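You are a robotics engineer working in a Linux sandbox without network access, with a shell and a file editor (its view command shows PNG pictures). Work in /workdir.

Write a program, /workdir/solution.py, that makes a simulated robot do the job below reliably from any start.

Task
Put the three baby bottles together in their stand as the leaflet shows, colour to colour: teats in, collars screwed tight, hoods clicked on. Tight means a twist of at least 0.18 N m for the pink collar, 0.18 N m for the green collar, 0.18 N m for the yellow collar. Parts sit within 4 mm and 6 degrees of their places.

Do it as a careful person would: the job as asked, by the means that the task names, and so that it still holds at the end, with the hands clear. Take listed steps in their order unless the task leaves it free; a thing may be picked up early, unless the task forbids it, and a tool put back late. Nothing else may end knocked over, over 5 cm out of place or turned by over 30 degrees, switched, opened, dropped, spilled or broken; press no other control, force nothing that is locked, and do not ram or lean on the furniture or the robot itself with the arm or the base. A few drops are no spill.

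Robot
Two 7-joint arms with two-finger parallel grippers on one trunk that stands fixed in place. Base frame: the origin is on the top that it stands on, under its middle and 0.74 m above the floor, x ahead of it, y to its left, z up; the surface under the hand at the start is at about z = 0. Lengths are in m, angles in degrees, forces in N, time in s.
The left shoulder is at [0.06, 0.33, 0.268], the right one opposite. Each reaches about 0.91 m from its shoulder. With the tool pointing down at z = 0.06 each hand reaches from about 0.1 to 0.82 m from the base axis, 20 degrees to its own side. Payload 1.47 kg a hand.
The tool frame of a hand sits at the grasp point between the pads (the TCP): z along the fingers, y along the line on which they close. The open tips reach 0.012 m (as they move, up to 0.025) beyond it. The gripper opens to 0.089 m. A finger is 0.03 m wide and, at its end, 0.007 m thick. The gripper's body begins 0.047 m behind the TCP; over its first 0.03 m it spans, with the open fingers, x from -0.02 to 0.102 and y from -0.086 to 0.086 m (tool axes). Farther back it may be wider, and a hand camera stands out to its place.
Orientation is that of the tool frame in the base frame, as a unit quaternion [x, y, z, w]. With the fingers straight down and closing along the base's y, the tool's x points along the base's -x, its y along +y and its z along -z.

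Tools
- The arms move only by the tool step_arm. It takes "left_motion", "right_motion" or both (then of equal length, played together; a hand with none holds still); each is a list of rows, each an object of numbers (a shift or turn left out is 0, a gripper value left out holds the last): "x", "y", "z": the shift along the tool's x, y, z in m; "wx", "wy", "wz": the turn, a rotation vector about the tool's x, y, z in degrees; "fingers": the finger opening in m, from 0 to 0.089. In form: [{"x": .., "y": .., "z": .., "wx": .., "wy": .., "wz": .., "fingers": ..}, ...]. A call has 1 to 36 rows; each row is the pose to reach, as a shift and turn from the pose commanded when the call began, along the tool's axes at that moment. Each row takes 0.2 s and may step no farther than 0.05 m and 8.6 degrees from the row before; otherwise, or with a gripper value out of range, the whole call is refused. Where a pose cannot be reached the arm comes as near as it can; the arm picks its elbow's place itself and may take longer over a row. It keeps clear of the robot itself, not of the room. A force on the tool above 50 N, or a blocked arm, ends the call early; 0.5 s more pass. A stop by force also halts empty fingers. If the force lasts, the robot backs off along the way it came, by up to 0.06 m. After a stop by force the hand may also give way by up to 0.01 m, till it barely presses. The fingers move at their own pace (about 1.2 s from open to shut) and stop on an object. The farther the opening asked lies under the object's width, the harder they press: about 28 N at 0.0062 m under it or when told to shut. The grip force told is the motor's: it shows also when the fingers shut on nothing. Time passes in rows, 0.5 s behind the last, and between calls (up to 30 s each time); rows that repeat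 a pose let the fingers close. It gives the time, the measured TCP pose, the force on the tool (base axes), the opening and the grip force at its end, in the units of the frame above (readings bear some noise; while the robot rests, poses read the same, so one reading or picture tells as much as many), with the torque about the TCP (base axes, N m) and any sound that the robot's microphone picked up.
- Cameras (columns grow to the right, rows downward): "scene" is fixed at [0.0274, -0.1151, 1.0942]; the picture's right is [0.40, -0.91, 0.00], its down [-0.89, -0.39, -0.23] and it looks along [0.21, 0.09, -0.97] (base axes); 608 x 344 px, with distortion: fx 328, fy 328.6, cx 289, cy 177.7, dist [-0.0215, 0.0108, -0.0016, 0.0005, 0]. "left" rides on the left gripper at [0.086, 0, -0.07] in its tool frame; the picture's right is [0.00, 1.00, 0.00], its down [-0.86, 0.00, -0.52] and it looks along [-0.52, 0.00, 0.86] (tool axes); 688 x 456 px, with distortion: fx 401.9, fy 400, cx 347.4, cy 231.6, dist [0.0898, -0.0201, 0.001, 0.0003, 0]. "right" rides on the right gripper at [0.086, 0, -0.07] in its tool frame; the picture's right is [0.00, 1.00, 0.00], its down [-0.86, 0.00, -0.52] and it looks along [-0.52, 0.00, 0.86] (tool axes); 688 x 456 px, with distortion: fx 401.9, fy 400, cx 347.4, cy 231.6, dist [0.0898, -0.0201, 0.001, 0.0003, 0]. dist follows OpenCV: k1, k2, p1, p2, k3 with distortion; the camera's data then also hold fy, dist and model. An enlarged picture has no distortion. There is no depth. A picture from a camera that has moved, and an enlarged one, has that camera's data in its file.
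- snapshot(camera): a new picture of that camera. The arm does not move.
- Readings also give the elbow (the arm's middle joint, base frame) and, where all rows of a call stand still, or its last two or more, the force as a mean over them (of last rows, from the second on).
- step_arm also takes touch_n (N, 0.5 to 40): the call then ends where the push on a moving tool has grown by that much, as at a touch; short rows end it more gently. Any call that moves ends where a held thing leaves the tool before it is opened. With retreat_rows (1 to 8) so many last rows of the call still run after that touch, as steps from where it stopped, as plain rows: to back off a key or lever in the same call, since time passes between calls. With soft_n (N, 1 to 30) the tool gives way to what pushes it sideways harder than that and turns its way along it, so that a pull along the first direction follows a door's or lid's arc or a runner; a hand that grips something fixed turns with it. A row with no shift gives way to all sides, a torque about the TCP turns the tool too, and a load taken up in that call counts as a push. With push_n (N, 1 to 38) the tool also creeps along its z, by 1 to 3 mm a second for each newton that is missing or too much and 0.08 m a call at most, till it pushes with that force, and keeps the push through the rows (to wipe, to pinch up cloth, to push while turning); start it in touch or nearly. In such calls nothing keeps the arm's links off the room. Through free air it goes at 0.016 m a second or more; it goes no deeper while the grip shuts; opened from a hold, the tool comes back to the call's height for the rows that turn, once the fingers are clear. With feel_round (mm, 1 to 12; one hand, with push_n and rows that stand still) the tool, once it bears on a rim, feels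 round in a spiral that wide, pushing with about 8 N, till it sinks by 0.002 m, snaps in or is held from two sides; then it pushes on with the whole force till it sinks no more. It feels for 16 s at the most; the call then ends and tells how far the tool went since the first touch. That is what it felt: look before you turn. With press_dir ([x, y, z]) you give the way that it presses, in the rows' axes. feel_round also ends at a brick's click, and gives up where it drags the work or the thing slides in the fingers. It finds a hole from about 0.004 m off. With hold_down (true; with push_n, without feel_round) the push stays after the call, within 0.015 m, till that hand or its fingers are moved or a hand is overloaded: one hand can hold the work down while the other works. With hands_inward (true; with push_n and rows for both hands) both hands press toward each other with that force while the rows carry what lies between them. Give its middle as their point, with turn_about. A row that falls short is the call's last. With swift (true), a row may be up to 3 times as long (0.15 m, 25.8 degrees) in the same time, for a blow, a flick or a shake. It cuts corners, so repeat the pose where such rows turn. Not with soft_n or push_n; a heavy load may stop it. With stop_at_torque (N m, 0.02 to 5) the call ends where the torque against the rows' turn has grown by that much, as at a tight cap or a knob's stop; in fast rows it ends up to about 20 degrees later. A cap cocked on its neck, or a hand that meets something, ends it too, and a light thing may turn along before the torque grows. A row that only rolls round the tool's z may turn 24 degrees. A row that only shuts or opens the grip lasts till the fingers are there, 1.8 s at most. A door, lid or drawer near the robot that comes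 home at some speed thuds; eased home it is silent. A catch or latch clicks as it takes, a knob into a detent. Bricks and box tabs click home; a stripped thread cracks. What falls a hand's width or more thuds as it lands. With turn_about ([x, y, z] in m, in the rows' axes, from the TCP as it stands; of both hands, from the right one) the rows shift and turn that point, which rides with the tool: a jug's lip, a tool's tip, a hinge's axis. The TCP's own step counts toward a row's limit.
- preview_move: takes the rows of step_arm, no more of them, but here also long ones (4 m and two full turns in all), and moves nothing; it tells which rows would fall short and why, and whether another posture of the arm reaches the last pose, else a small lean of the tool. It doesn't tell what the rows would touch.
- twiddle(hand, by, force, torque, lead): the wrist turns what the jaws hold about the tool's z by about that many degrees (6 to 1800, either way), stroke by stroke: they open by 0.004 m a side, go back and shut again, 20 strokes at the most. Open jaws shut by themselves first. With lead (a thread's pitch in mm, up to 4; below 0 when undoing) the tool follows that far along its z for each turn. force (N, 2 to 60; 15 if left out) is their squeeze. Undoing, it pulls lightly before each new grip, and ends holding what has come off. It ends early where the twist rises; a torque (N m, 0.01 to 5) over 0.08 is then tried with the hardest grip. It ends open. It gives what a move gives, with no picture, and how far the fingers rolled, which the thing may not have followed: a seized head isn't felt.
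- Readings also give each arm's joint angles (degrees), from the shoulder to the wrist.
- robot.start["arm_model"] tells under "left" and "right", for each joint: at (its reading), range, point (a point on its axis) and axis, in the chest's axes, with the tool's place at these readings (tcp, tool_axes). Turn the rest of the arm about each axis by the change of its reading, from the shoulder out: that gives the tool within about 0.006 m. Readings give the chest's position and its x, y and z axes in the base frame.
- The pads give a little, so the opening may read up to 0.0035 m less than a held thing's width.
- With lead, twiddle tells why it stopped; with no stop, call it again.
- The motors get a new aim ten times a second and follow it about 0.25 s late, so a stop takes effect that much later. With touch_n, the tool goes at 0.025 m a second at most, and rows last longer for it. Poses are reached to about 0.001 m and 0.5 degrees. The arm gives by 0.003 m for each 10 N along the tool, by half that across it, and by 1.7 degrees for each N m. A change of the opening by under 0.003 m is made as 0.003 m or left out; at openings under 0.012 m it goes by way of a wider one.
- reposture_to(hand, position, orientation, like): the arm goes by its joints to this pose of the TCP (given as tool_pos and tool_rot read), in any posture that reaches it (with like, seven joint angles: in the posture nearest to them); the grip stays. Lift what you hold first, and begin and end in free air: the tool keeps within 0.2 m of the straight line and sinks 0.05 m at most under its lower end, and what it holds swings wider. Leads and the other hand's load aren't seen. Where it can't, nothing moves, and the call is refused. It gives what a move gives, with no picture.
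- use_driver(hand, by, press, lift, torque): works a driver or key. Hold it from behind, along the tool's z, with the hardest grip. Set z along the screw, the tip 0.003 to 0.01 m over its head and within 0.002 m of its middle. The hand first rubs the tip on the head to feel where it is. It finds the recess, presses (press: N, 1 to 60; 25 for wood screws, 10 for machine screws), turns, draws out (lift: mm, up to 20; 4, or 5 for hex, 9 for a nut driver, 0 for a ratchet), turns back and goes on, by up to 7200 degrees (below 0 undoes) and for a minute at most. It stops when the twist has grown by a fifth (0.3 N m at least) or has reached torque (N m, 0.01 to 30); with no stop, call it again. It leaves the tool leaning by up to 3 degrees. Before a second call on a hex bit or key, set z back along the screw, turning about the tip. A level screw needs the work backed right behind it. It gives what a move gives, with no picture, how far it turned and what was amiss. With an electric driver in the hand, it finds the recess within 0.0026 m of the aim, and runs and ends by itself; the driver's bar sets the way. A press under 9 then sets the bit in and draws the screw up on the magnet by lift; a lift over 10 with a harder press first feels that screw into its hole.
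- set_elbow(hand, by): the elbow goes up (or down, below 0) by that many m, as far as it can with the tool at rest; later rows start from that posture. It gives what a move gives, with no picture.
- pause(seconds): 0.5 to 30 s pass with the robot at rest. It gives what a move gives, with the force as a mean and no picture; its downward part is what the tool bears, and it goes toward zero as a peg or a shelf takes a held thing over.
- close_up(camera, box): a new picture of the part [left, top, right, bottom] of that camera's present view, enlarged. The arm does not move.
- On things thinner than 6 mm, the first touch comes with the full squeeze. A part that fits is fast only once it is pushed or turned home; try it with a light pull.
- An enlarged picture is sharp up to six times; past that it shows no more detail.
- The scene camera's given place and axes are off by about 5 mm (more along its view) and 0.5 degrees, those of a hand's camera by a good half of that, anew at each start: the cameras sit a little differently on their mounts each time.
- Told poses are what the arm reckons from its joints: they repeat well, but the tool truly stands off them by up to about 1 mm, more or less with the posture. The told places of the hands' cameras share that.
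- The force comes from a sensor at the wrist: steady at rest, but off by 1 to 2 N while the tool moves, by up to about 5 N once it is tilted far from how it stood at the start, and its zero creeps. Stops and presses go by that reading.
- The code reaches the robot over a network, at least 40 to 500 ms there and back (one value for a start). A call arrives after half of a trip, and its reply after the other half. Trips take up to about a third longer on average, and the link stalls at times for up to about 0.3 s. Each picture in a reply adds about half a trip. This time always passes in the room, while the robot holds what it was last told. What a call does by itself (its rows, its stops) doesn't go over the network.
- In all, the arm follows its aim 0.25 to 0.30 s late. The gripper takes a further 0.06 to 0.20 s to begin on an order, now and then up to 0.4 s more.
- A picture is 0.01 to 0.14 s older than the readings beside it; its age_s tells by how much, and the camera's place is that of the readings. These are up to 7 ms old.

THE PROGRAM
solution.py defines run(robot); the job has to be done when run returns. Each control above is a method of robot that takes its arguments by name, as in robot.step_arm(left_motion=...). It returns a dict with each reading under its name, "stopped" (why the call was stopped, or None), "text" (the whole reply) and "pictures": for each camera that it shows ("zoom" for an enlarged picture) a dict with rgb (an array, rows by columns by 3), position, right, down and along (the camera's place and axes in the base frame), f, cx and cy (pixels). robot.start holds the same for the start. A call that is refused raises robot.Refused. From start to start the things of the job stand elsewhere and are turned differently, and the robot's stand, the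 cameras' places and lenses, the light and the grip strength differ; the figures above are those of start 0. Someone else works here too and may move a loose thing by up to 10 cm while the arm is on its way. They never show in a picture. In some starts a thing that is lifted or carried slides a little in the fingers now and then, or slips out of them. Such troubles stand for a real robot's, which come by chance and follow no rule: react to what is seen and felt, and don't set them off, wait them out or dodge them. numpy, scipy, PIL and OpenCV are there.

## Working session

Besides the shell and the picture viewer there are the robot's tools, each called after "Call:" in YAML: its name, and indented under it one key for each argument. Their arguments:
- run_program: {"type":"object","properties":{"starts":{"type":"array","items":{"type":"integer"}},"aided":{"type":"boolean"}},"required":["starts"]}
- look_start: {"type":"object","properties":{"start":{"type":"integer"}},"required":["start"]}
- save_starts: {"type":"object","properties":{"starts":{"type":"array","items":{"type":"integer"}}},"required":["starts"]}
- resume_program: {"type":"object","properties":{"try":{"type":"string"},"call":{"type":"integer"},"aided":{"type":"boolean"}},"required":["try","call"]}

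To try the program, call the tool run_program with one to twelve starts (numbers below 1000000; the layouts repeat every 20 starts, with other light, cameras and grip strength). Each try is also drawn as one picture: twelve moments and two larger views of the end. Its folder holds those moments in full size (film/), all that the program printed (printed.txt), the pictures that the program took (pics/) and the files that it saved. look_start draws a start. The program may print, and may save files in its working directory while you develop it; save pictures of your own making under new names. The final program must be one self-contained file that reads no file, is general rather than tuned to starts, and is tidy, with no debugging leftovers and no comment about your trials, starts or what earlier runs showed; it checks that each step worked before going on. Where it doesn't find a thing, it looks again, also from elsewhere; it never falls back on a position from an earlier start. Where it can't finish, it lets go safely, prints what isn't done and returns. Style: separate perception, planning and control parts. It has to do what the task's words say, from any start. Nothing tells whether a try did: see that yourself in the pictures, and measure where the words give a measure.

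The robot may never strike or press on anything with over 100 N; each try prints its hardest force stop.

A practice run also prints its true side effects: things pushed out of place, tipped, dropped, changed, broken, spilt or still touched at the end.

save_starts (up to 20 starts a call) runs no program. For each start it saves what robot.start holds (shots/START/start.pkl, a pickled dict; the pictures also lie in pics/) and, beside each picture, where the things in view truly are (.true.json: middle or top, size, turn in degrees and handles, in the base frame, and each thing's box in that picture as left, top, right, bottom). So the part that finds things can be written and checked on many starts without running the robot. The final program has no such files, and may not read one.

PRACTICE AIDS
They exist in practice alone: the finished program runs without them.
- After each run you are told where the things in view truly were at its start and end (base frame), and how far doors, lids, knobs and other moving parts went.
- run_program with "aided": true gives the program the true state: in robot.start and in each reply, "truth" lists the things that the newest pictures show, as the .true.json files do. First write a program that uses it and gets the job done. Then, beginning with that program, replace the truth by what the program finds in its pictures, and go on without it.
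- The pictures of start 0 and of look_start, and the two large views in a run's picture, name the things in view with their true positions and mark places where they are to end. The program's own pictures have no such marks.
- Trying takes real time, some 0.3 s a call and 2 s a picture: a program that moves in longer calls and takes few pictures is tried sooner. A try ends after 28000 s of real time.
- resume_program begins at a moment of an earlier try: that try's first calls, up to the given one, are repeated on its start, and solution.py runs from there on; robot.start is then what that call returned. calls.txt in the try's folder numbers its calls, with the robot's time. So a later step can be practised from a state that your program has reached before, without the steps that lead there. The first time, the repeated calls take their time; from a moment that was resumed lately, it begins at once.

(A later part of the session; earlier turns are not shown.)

Call:
run_program:
  starts: [214,215,216,217,218,219,228,229,221,223,225,227]

```text
start 214: the program ran to its end; ended at 941 s after 570 calls; force stops 0; side effects: none; picture: runs/042_start214/film.png
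truly, at the start (base frame, m): bottle stand middle [0.428, -0.033, 0.02], turned -98.0 degrees; pink baby bottle middle [0.199, 0.02, 0.056], turned 150.0 degrees; teat middle [0.393, 0.268, 0.019], turned 170.0 degrees; green baby bottle middle [0.393, 0.451, 0.056], turned -136.0 degrees; teat middle [0.228, 0.151, 0.019], turned 89.0 degrees; yellow baby bottle middle [0.289, -0.017, 0.056], turned 112.0 degrees; teat middle [0.234, 0.295, 0.019], turned -3.0 degrees; pink collar middle [0.448, -0.513, 0.009], turned 61.0 degrees; pink hood middle [0.344, -0.507, 0.023], turned -70.0 degrees; green collar middle [0.273, -0.307, 0.009], turned 129.0 degrees; green hood middle [0.573, 0.0, 0.023], turned -126.0 degrees; yellow collar middle [0.221, -0.148, 0.009], turned 1.0 degrees; yellow hood middle [0.387, -0.374, 0.023], turned -14.0 degrees; leaflet middle [0.728, 0.023, 0.133], turned -89.0 degrees
truly, at the end (base frame, m): bottle stand middle [0.429, -0.033, 0.02], turned -98.0 degrees; pink baby bottle middle [0.441, 0.057, 0.064], turned -178.0 degrees; teat middle [0.44, 0.057, 0.135], turned -177.0 degrees; green baby bottle middle [0.429, -0.032, 0.064], turned 145.0 degrees; teat middle [0.43, -0.032, 0.135], turned 59.0 degrees; yellow baby bottle middle [0.417, -0.122, 0.064], turned 89.0 degrees; teat middle [0.417, -0.122, 0.135], turned 44.0 degrees; pink collar middle [0.441, 0.057, 0.117], turned -75.0 degrees; pink hood middle [0.441, 0.057, 0.141], turned 9.0 degrees; green collar middle [0.429, -0.032, 0.117], turned -29.0 degrees; green hood middle [0.429, -0.032, 0.141], turned -117.0 degrees; yellow collar middle [0.417, -0.122, 0.117], turned 162.0 degrees; yellow hood middle [0.417, -0.122, 0.141], turned 38.0 degrees; leaflet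 middle [0.728, 0.023, 0.133], turned -89.0 degrees
The pink collar is tight: 0.36 N m after 576 degrees.
The green collar is tight: 0.54 N m after 578 degrees.
The yellow collar is tight: 0.34 N m after 587 degrees.
All three bottles are put together.

start 215: the program ran to its end; ended at 1133 s after 575 calls; force stops 0; side effects: none; picture: runs/042_start215/film.png
truly, at the start (base frame, m): bottle stand middle [0.37, 0.1, 0.02], turned -90.0 degrees; pink baby bottle middle [0.234, 0.434, 0.056], turned 123.0 degrees; teat middle [0.46, 0.222, 0.019], turned -24.0 degrees; green baby bottle middle [0.254, 0.158, 0.056], turned 57.0 degrees; teat middle [0.187, 0.054, 0.019], turned -98.0 degrees; yellow baby bottle middle [0.474, 0.138, 0.056], turned -150.0 degrees; teat middle [0.491, 0.367, 0.019], turned 23.0 degrees; pink collar middle [0.214, -0.301, 0.009], turned -100.0 degrees; pink hood middle [0.488, 0.009, 0.023], turned -14.0 degrees; green collar middle [0.262, 0.017, 0.009], turned 10.0 degrees; green hood middle [0.249, -0.11, 0.023], turned 163.0 degrees; yellow collar middle [0.151, 0.189, 0.009], turned 82.0 degrees; yellow hood middle [0.381, -0.121, 0.023], turned -157.0 degrees; leaflet middle [0.656, 0.076, 0.133], turned -84.0 degrees
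truly, at the end (base frame, m): bottle stand middle [0.371, 0.099, 0.02], turned -90.0 degrees; pink baby bottle middle [0.371, 0.189, 0.064], turned 24.0 degrees; teat middle [0.371, 0.189, 0.135], turned -72.0 degrees; green baby bottle middle [0.371, 0.1, 0.064], turned 45.0 degrees; teat middle [0.372, 0.1, 0.135], turned 159.0 degrees; yellow baby bottle middle [0.372, 0.009, 0.064], turned -170.0 degrees; teat middle [0.372, 0.009, 0.135], turned -19.0 degrees; pink collar middle [0.371, 0.189, 0.117], turned 33.0 degrees; pink hood middle [0.371, 0.189, 0.141], turned -4.0 degrees; green collar middle [0.371, 0.1, 0.117], turned 165.0 degrees; green hood middle [0.371, 0.1, 0.141], turned 163.0 degrees; yellow collar middle [0.372, 0.009, 0.117], turned -33.0 degrees; yellow hood middle [0.372, 0.009, 0.141], turned -145.0 degrees; leaflet middle [0.656, 0.076, 0.133], turned -84.0 degrees
Trouble: the teat is not where it was.
The pink collar is tight: 0.39 N m after 590 degrees.
The green collar is tight: 0.33 N m after 607 degrees.
The yellow collar is tight: 0.40 N m after 576 degrees.
All three bottles are put together.

start 216: the program ran to its end; ended at 949 s after 594 calls; force stops 0; side effects: none; picture: runs/042_start216/film.png
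truly, at the start (base frame, m): bottle stand middle [0.368, -0.018, 0.02], turned 83.0 degrees; pink baby bottle middle [0.141, -0.017, 0.056], turned -104.0 degrees; green baby bottle middle [0.275, 0.185, 0.056], turned -89.0 degrees; teat middle [0.211, 0.39, 0.019], turned -73.0 degrees; yellow baby bottle middle [0.372, 0.183, 0.056], turned 21.0 degrees; teat middle [0.342, 0.324, 0.019], turned -72.0 degrees; pink collar middle [0.238, -0.025, 0.009], turned -27.0 degrees; green collar middle [0.246, -0.368, 0.009], turned -85.0 degrees; green hood middle [0.276, -0.271, 0.023], turned 82.0 degrees; yellow collar middle [0.212, -0.198, 0.009], turned -9.0 degrees; yellow hood middle [0.248, -0.107, 0.023], turned -89.0 degrees; leaflet middle [0.588, -0.003, 0.133], turned -85.0 degrees
truly, at the end (base frame, m): bottle stand middle [0.368, -0.018, 0.02], turned 83.0 degrees; pink baby bottle middle [0.358, -0.107, 0.064], turned -94.0 degrees; teat middle [0.357, -0.107, 0.135], turned 127.0 degrees; green baby bottle middle [0.369, -0.017, 0.064], turned -91.0 degrees; teat middle [0.38, 0.071, 0.135], turned -134.0 degrees; yellow baby bottle middle [0.379, 0.071, 0.064], turned -10.0 degrees; teat middle [0.369, -0.017, 0.135], turned -127.0 degrees; pink collar middle [0.358, -0.107, 0.117], turned 103.0 degrees; pink hood middle [0.358, -0.107, 0.141], turned 13.0 degrees; green collar middle [0.369, -0.017, 0.117], turned 116.0 degrees; green hood middle [0.369, -0.017, 0.141], turned 104.0 degrees; yellow collar middle [0.379, 0.071, 0.117], turned 166.0 degrees; yellow hood middle [0.379, 0.071, 0.141], turned -86.0 degrees; leaflet middle [0.588, -0.003, 0.133], turned -85.0 degrees
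The pink collar is tight: 0.36 N m after 571 degrees.
The green collar is tight: 0.37 N m after 574 degrees.
Trouble: the left wrist has come out flipped over.
The yellow collar is tight: 0.46 N m after 584 degrees.
All three bottles are put together.

start 217: the program ran to its end; ended at 1143 s after 610 calls; force stops 0; side effects: none; picture: runs/042_start217/film.png
truly, at the start (base frame, m): bottle stand middle [0.362, -0.271, 0.02], turned -167.0 degrees; teat middle [0.486, 0.007, 0.019], turned 99.0 degrees; green baby bottle middle [0.372, 0.001, 0.056], turned 64.0 degrees; teat middle [0.431, -0.142, 0.019], turned -64.0 degrees; yellow baby bottle middle [0.464, 0.196, 0.056], turned -152.0 degrees; teat middle [0.408, 0.303, 0.019], turned 168.0 degrees; pink collar middle [0.253, -0.535, 0.009], turned -68.0 degrees; green collar middle [0.304, -0.425, 0.009], turned 114.0 degrees; green hood middle [0.596, -0.42, 0.023], turned -73.0 degrees; yellow collar middle [0.142, -0.457, 0.009], turned -147.0 degrees; yellow hood middle [0.534, -0.115, 0.023], turned 157.0 degrees; leaflet middle [0.718, -0.16, 0.133], turned -91.0 degrees
truly, at the end (base frame, m): bottle stand middle [0.362, -0.272, 0.02], turned -167.0 degrees; pink baby bottle middle [0.449, -0.252, 0.064], turned -57.0 degrees; teat middle [0.361, -0.271, 0.135], turned 64.0 degrees; green baby bottle middle [0.361, -0.272, 0.064], turned 21.0 degrees; teat middle [0.449, -0.253, 0.135], turned -116.0 degrees; yellow baby bottle middle [0.274, -0.292, 0.064], turned -163.0 degrees; teat middle [0.273, -0.293, 0.135], turned 100.0 degrees; pink collar middle [0.449, -0.252, 0.117], turned 122.0 degrees; pink hood middle [0.449, -0.252, 0.141], turned -162.0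 degrees; green collar middle [0.361, -0.272, 0.117], turned -164.0 degrees; green hood middle [0.361, -0.272, 0.141], turned -124.0 degrees; yellow collar middle [0.274, -0.292, 0.117], turned 53.0 degrees; yellow hood middle [0.274, -0.292, 0.141], turned 147.0 degrees
Trouble: the teat slipped out of the fingers.
The pink collar is tight: 0.34 N m after 589 degrees.
The green collar is tight: 0.47 N m after 667 degrees.
The yellow collar is tight: 0.39 N m after 575 degrees.
All three bottles are put together.

start 218: the program ran to its end; ended at 1039 s after 537 calls; force stops 0; side effects: none; picture: runs/042_start218/film.png
truly, at the start (base frame, m): bottle stand middle [0.474, -0.029, 0.02], turned -178.0 degrees; pink baby bottle middle [0.25, 0.301, 0.056], turned -96.0 degrees; teat middle [0.411, 0.221, 0.019], turned -100.0 degrees; green baby bottle middle [0.143, 0.243, 0.056], turned -108.0 degrees; teat middle [0.374, 0.316, 0.019], turned 176.0 degrees; yellow baby bottle middle [0.238, 0.107, 0.056], turned -148.0 degrees; teat middle [0.315, 0.145, 0.019], turned -60.0 degrees; pink collar middle [0.244, 0.002, 0.009], turned -42.0 degrees; pink hood middle [0.316, -0.441, 0.023], turned -178.0 degrees; green collar middle [0.368, -0.238, 0.009], turned 93.0 degrees; green hood middle [0.558, -0.485, 0.023], turned -138.0 degrees; yellow collar middle [0.525, -0.258, 0.009], turned -137.0 degrees; yellow hood middle [0.465, -0.133, 0.023], turned 25.0 degrees; leaflet middle [0.73, -0.015, 0.133], turned -91.0 degrees
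truly, at the end (base frame, m): bottle stand middle [0.475, -0.028, 0.02], turned -178.0 degrees; pink baby bottle middle [0.565, -0.025, 0.064], turned -85.0 degrees; teat middle [0.565, -0.026, 0.135], turned -120.0 degrees; green baby bottle middle [0.475, -0.029, 0.064], turned -108.0 degrees; teat middle [0.384, -0.031, 0.135], turned 123.0 degrees; yellow baby bottle middle [0.385, -0.031, 0.064], turned -138.0 degrees; teat middle [0.474, -0.029, 0.135], turned -60.0 degrees; pink collar middle [0.565, -0.025, 0.117], turned 75.0 degrees; pink hood middle [0.565, -0.025, 0.141], turned -127.0 degrees; green collar middle [0.475, -0.029, 0.117], turned -86.0 degrees; green hood middle [0.475, -0.029, 0.141], turned -76.0 degrees; yellow collar middle [0.385, -0.031, 0.117], turned 38.0 degrees; yellow hood middle [0.385, -0.031, 0.141], turned 48.0 degrees; leaflet middle [0.73, -0.015, 0.133], turned -91.0 degrees
The pink collar is tight: 0.46 N m after 575 degrees.
The green collar is tight: 0.49 N m after 573 degrees.
The yellow collar is tight: 0.51 N m after 577 degrees.
All three bottles are put together.

start 219: the program ran to its end; ended at 1129 s after 689 calls; force stops 0; side effects: none; picture: runs/042_start219/film.png
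truly, at the start (base frame, m): bottle stand middle [0.219, -0.01, 0.02], turned -160.0 degrees; pink baby bottle middle [0.519, -0.013, 0.056], turned -176.0 degrees; teat middle [0.402, 0.296, 0.019], turned -29.0 degrees; green baby bottle middle [0.472, 0.181, 0.056], turned 58.0 degrees; teat middle [0.396, -0.177, 0.019], turned -99.0 degrees; yellow baby bottle middle [0.367, 0.171, 0.056], turned -170.0 degrees; teat middle [0.082, 0.203, 0.019], turned 119.0 degrees; pink collar middle [0.253, -0.278, 0.009], turned -158.0 degrees; pink hood middle [0.357, -0.392, 0.023], turned -141.0 degrees; green collar middle [0.5, -0.109, 0.009], turned 116.0 degrees; green hood middle [0.105, -0.184, 0.023], turned 165.0 degrees; yellow collar middle [0.275, -0.403, 0.009], turned 88.0 degrees; yellow hood middle [0.483, -0.256, 0.023], turned -32.0 degrees; leaflet middle [0.699, 0.06, 0.133], turned -91.0 degrees
truly, at the end (base frame, m): bottle stand middle [0.219, -0.01, 0.02], turned -160.0 degrees; pink baby bottle middle [0.304, 0.021, 0.064], turned 173.0 degrees; teat middle [0.135, -0.042, 0.135], turned -23.0 degrees; green baby bottle middle [0.219, -0.01, 0.064], turned 68.0 degrees; teat middle [0.304, 0.021, 0.135], turned -62.0 degrees; yellow baby bottle middle [0.135, -0.041, 0.064], turned 149.0 degrees; teat middle [0.22, -0.01, 0.135], turned 129.0 degrees; pink collar middle [0.304, 0.021, 0.117], turned 30.0 degrees; pink hood middle [0.304, 0.021, 0.141], turned -82.0 degrees; green collar middle [0.219, -0.01, 0.117], turned -83.0 degrees; green hood middle [0.219, -0.01, 0.141], turned 95.0 degrees; yellow collar middle [0.135, -0.041, 0.117], turned -93.0 degrees; yellow hood middle [0.135, -0.041, 0.141], turned 28.0 degrees
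The pink collar is tight: 0.44 N m after 594 degrees.
The green collar is tight: 0.33 N m after 593 degrees.
The yellow collar is tight: 0.42 N m after 602 degrees.
All three bottles are put together.

start 228: the program ran to its end; ended at 1011 s after 589 calls; force stops 0; side effects: none; picture: runs/042_start228/film.png
truly, at the start (base frame, m): bottle stand middle [0.458, 0.05, 0.02], turned 108.0 degrees; pink baby bottle middle [0.282, 0.108, 0.056], turned -69.0 degrees; teat middle [0.237, 0.239, 0.019], turned 88.0 degrees; green baby bottle middle [0.29, -0.07, 0.056], turned 17.0 degrees; teat middle [0.184, -0.038, 0.019], turned -55.0 degrees; yellow baby bottle middle [0.113, 0.175, 0.056], turned 0.0 degrees; teat middle [0.353, 0.303, 0.019], turned -4.0 degrees; pink collar middle [0.197, -0.4, 0.009], turned 119.0 degrees; pink hood middle [0.474, -0.23, 0.023], turned 71.0 degrees; green collar middle [0.225, -0.172, 0.009], turned 116.0 degrees; green hood middle [0.377, -0.269, 0.023], turned -63.0 degrees; yellow collar middle [0.428, -0.54, 0.009], turned -42.0 degrees; yellow hood middle [0.432, -0.393, 0.023], turned -47.0 degrees; leaflet middle [0.72, -0.102, 0.133], turned -85.0 degrees
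truly, at the end (base frame, m): bottle stand middle [0.458, 0.05, 0.02], turned 108.0 degrees; pink baby bottle middle [0.485, -0.037, 0.064], turned -68.0 degrees; teat middle [0.43, 0.136, 0.135], turned 38.0 degrees; green baby bottle middle [0.457, 0.049, 0.064], turned 27.0 degrees; teat middle [0.485, -0.037, 0.135], turned -83.0 degrees; yellow baby bottle middle [0.43, 0.135, 0.064], turned 39.0 degrees; teat middle [0.458, 0.05, 0.135], turned -33.0 degrees; pink collar middle [0.485, -0.037, 0.117], turned -29.0 degrees; pink hood middle [0.485, -0.037, 0.141], turned 94.0 degrees; green collar middle [0.457, 0.049, 0.117], turned -50.0 degrees; green hood middle [0.457, 0.049, 0.141], turned -10.0 degrees; yellow collar middle [0.43, 0.135, 0.117], turned -166.0 degrees; yellow hood middle [0.43, 0.135, 0.141], turned 23.0 degrees; leaflet middle [0.72, -0.102, 0.133], turned -85.0 degrees
The pink collar is tight: 0.39 N m after 571 degrees.
The green collar is tight: 0.33 N m after 573 degrees.
The yellow collar is tight: 0.35 N m after 576 degrees.
All three bottles are put together.

start 229: the program ran to its end; ended at 1053 s after 548 calls; force stops 0; side effects: none; picture: runs/042_start229/film.png
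truly, at the start (base frame, m): bottle stand middle [0.463, -0.09, 0.02], turned 61.0 degrees; pink baby bottle middle [0.562, 0.205, 0.056], turned -171.0 degrees; teat middle [0.337, 0.37, 0.019], turned 152.0 degrees; green baby bottle middle [0.312, 0.181, 0.056], turned -103.0 degrees; teat middle [0.421, 0.114, 0.019], turned 109.0 degrees; pink collar middle [0.575, -0.287, 0.009], turned 11.0 degrees; pink hood middle [0.282, -0.111, 0.023], turned 42.0 degrees; green collar middle [0.507, -0.413, 0.009], turned 4.0 degrees; green hood middle [0.175, -0.141, 0.023], turned -85.0 degrees; yellow collar middle [0.415, -0.352, 0.009], turned 27.0 degrees; yellow hood middle [0.172, -0.281, 0.023], turned 104.0 degrees; leaflet middle [0.722, -0.105, 0.133], turned -90.0 degrees
truly, at the end (base frame, m): bottle stand middle [0.463, -0.09, 0.02], turned 61.0 degrees; pink baby bottle middle [0.42, -0.168, 0.064], turned 154.0 degrees; teat middle [0.507, -0.011, 0.135], turned 108.0 degrees; green baby bottle middle [0.463, -0.089, 0.064], turned -138.0 degrees; teat middle [0.463, -0.089, 0.135], turned -117.0 degrees; yellow baby bottle middle [0.507, -0.011, 0.064], turned -115.0 degrees; teat middle [0.42, -0.169, 0.135], turned 88.0 degrees; pink collar middle [0.42, -0.168, 0.117], turned 19.0 degrees; pink hood middle [0.42, -0.168, 0.141], turned 22.0 degrees; green collar middle [0.463, -0.089, 0.117], turned 171.0 degrees; green hood middle [0.463, -0.089, 0.141], turned -72.0 degrees; yellow collar middle [0.507, -0.011, 0.117], turned -154.0 degrees; yellow hood middle [0.507, -0.011, 0.141], turned 126.0 degrees; leaflet middle [0.722, -0.105, 0.133], turned -90.0 degrees
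The pink collar is tight: 0.40 N m after 582 degrees.
The green collar is tight: 0.40 N m after 593 degrees.
The yellow collar is tight: 0.53 N m after 576 degrees.
All three bottles are put together.

start 221: the program ran to its end; ended at 947 s after 581 calls; force stops 0; side effects: none; picture: runs/042_start221/film.png
truly, at the start (base frame, m): bottle stand middle [0.413, -0.158, 0.02], turned -90.0 degrees; pink baby bottle middle [0.523, 0.098, 0.056], turned 92.0 degrees; teat middle [0.476, 0.175, 0.019], turned 46.0 degrees; green baby bottle middle [0.217, -0.17, 0.056], turned -134.0 degrees; teat middle [0.18, 0.019, 0.019], turned 102.0 degrees; yellow baby bottle middle [0.39, 0.185, 0.056], turned -127.0 degrees; teat middle [0.427, 0.317, 0.019], turned 98.0 degrees; pink collar middle [0.508, -0.394, 0.009], turned 131.0 degrees; pink hood middle [0.309, -0.135, 0.023], turned 120.0 degrees; green hood middle [0.521, -0.217, 0.023], turned 4.0 degrees; yellow collar middle [0.492, -0.608, 0.009], turned 142.0 degrees; yellow hood middle [0.403, -0.353, 0.023], turned -104.0 degrees; leaflet middle [0.688, -0.206, 0.133], turned -82.0 degrees
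truly, at the end (base frame, m): bottle stand middle [0.414, -0.158, 0.02], turned -90.0 degrees; pink baby bottle middle [0.414, -0.068, 0.064], turned 93.0 degrees; teat middle [0.414, -0.158, 0.135], turned 18.0 degrees; green baby bottle middle [0.414, -0.158, 0.064], turned -114.0 degrees; teat middle [0.414, -0.067, 0.135], turned 122.0 degrees; yellow baby bottle middle [0.414, -0.249, 0.064], turned -168.0 degrees; teat middle [0.415, -0.248, 0.135], turned 37.0 degrees; pink collar middle [0.414, -0.068, 0.117], turned -33.0 degrees; pink hood middle [0.414, -0.068, 0.141], turned 39.0 degrees; green collar middle [0.414, -0.158, 0.117], turned 147.0 degrees; green hood middle [0.414, -0.158, 0.141], turned 38.0 degrees; yellow collar middle [0.414, -0.249, 0.117], turned -51.0 degrees; yellow hood middle [0.414, -0.249, 0.141], turned -4.0 degrees; leaflet middle [0.688, -0.206, 0.133], turned -82.0 degrees
The pink collar is tight: 0.35 N m after 583 degrees.
The green collar is tight: 0.38 N m after 585 degrees.
The yellow collar is tight: 0.49 N m after 624 degrees.
All three bottles are put together.

start 223: the program ran to its end; ended at 1022 s after 620 calls; force stops 0; side effects: none; picture: runs/042_start223/film.png
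truly, at the start (base frame, m): bottle stand middle [0.365, 0.131, 0.02], turned -90.0 degrees; pink baby bottle middle [0.467, 0.199, 0.056], turned -160.0 degrees; green baby bottle middle [0.399, 0.458, 0.056], turned -149.0 degrees; teat middle [0.199, 0.11, 0.019], turned 8.0 degrees; yellow baby bottle middle [0.228, 0.353, 0.056], turned 108.0 degrees; teat middle [0.289, 0.464, 0.019], turned 92.0 degrees; pink collar middle [0.265, 0.245, 0.009], turned -148.0 degrees; pink hood middle [0.114, -0.1, 0.023], turned -153.0 degrees; green collar middle [0.373, -0.165, 0.009], turned -130.0 degrees; green hood middle [0.228, -0.038, 0.023], turned 109.0 degrees; yellow collar middle [0.467, 0.103, 0.009], turned 20.0 degrees; yellow hood middle [0.332, -0.072, 0.023], turned -76.0 degrees; leaflet middle [0.646, 0.077, 0.133], turned -99.0 degrees; bud vase middle [0.71, 0.69, 0.075], turned -90.0 degrees
truly, at the end (base frame, m): bottle stand middle [0.366, 0.131, 0.02], turned -90.0 degrees; pink baby bottle middle [0.366, 0.222, 0.064], turned -161.0 degrees; teat middle [0.367, 0.131, 0.135], turned 156.0 degrees; green baby bottle middle [0.367, 0.131, 0.064], turned 140.0 degrees; teat middle [0.366, 0.222, 0.135], turned -3.0 degrees; yellow baby bottle middle [0.366, 0.042, 0.064], turned 36.0 degrees; teat middle [0.367, 0.042, 0.135], turned 25.0 degrees; pink collar middle [0.366, 0.222, 0.117], turned -21.0 degrees; pink hood middle [0.366, 0.222, 0.141], turned 176.0 degrees; green collar middle [0.367, 0.131, 0.117], turned 52.0 degrees; green hood middle [0.367, 0.131, 0.141], turned 139.0 degrees; yellow collar middle [0.366, 0.042, 0.117], turned 130.0 degrees; yellow hood middle [0.366, 0.042, 0.141], turned -66.0 degrees; leaflet middle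 [0.646, 0.077, 0.133], turned -99.0 degrees
The pink collar is tight: 0.43 N m after 638 degrees.
The green collar is tight: 0.50 N m after 570 degrees.
The yellow collar is tight: 0.36 N m after 598 degrees.
All three bottles are put together.

start 225: the program ran to its end; ended at 1116 s after 600 calls; force stops 0; side effects: none; picture: runs/042_start225/film.png
truly, at the start (base frame, m): bottle stand middle [0.444, 0.024, 0.02], turned -8.0 degrees; pink baby bottle middle [0.338, 0.42, 0.056], turned 4.0 degrees; teat middle [0.153, 0.208, 0.019], turned 95.0 degrees; green baby bottle middle [0.326, 0.313, 0.056], turned -167.0 degrees; teat middle [0.253, 0.036, 0.019], turned 126.0 degrees; yellow baby bottle middle [0.635, 0.333, 0.056], turned 104.0 degrees; teat middle [0.23, 0.28, 0.019], turned 133.0 degrees; pink collar middle [0.35, -0.211, 0.009], turned 113.0 degrees; pink hood middle [0.267, -0.102, 0.023], turned -49.0 degrees; green collar middle [0.457, -0.31, 0.009], turned -112.0 degrees; green hood middle [0.354, 0.149, 0.023], turned 49.0 degrees; yellow collar middle [0.214, -0.252, 0.009], turned -108.0 degrees; yellow hood middle [0.139, 0.039, 0.023], turned -18.0 degrees; leaflet middle [0.744, 0.054, 0.133], turned -90.0 degrees
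truly, at the end (base frame, m): bottle stand middle [0.445, 0.023, 0.02], turned -8.0 degrees; pink baby bottle middle [0.356, 0.036, 0.064], turned -56.0 degrees; teat middle [0.535, 0.011, 0.135], turned 117.0 degrees; green baby bottle middle [0.446, 0.024, 0.064], turned 152.0 degrees; teat middle [0.357, 0.036, 0.135], turned 118.0 degrees; yellow baby bottle middle [0.534, 0.011, 0.064], turned 74.0 degrees; teat middle [0.445, 0.025, 0.135], turned -177.0 degrees; pink collar middle [0.356, 0.036, 0.117], turned -72.0 degrees; pink hood middle [0.356, 0.036, 0.141], turned -48.0 degrees; green collar middle [0.446, 0.024, 0.117], turned 61.0 degrees; green hood middle [0.446, 0.024, 0.141], turned 49.0 degrees; yellow collar middle [0.534, 0.011, 0.117], turned -3.0 degrees; yellow hood middle [0.534, 0.011, 0.141], turned -69.0 degrees; leaflet middle [0.744, 0.054, 0.133], turned -90.0 degrees
The pink collar is tight: 0.42 N m after 575 degrees.
The green collar is tight: 0.40 N m after 588 degrees.
The yellow collar is tight: 0.47 N m after 566 degrees.
All three bottles are put together.

start 227: the program ran to its end; ended at 1065 s after 645 calls; force stops 0; side effects: none; picture: runs/042_start227/film.png
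truly, at the start (base frame, m): bottle stand middle [0.408, 0.152, 0.02], turned -91.0 degrees; pink baby bottle middle [0.567, 0.386, 0.056], turned -120.0 degrees; teat middle [0.38, 0.39, 0.019], turned -136.0 degrees; green baby bottle middle [0.461, 0.397, 0.056], turned -52.0 degrees; teat middle [0.568, 0.298, 0.019], turned -160.0 degrees; yellow baby bottle middle [0.266, 0.06, 0.056], turned 160.0 degrees; teat middle [0.299, 0.473, 0.019], turned -109.0 degrees; pink collar middle [0.251, -0.044, 0.009], turned 42.0 degrees; pink hood middle [0.315, 0.176, 0.023], turned -21.0 degrees; green collar middle [0.461, -0.078, 0.009], turned -11.0 degrees; green hood middle [0.378, -0.169, 0.023], turned -120.0 degrees; yellow collar middle [0.35, -0.249, 0.009], turned 73.0 degrees; yellow hood middle [0.561, 0.003, 0.023], turned 128.0 degrees; leaflet middle [0.739, 0.094, 0.133], turned -88.0 degrees
truly, at the end (base frame, m): bottle stand middle [0.408, 0.152, 0.02], turned -91.0 degrees; pink baby bottle middle [0.409, 0.243, 0.064], turned -154.0 degrees; teat middle [0.409, 0.243, 0.135], turned -161.0 degrees; green baby bottle middle [0.408, 0.152, 0.064], turned -114.0 degrees; teat middle [0.408, 0.152, 0.135], turned 177.0 degrees; yellow baby bottle middle [0.408, 0.062, 0.064], turned 158.0 degrees; teat middle [0.408, 0.062, 0.135], turned -172.0 degrees; pink collar middle [0.409, 0.243, 0.117], turned -171.0 degrees; pink hood middle [0.409, 0.243, 0.141], turned -162.0 degrees; green collar middle [0.408, 0.152, 0.117], turned 89.0 degrees; green hood middle [0.408, 0.152, 0.141], turned -103.0 degrees; yellow collar middle [0.408, 0.062, 0.117], turned -149.0 degrees; yellow hood middle [0.408, 0.062, 0.141], turned 146.0 degrees; leaflet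 middle [0.739, 0.094, 0.133], turned -88.0 degrees
The pink collar is tight: 0.33 N m after 627 degrees.
The green collar is tight: 0.35 N m after 633 degrees.
The yellow collar is tight: 0.38 N m after 601 degrees.
All three bottles are put together.
```

```bash
cd /workdir; cp solution.py tmp/solution_042.py; ls runs/042_start217 runs/042_start216; cat runs/042_start217/printed.txt; grep -n -i -E "thud|crack|stop" runs/042_start2*/calls.txt | grep -v -i "touch\|torque" | head -20; head -5 runs/042_start217/calls.txt
```

```text
runs/042_start216:
calls.txt
film
film.png
pics
printed.txt
solution.py

runs/042_start217:
calls.txt
film
film.png
pics
printed.txt
solution.py
Trouble: the teat slipped out of the fingers.
The pink collar is tight: 0.34 N m after 589 degrees.
The green collar is tight: 0.47 N m after 667 degrees.
The yellow collar is tight: 0.39 N m after 575 degrees.
All three bottles are put together.
1 1.3 s step_arm
2 6.2 s step_arm
3 7.4 s step_arm
4 12.3 s step_arm
5 14.6 s step_arm
```

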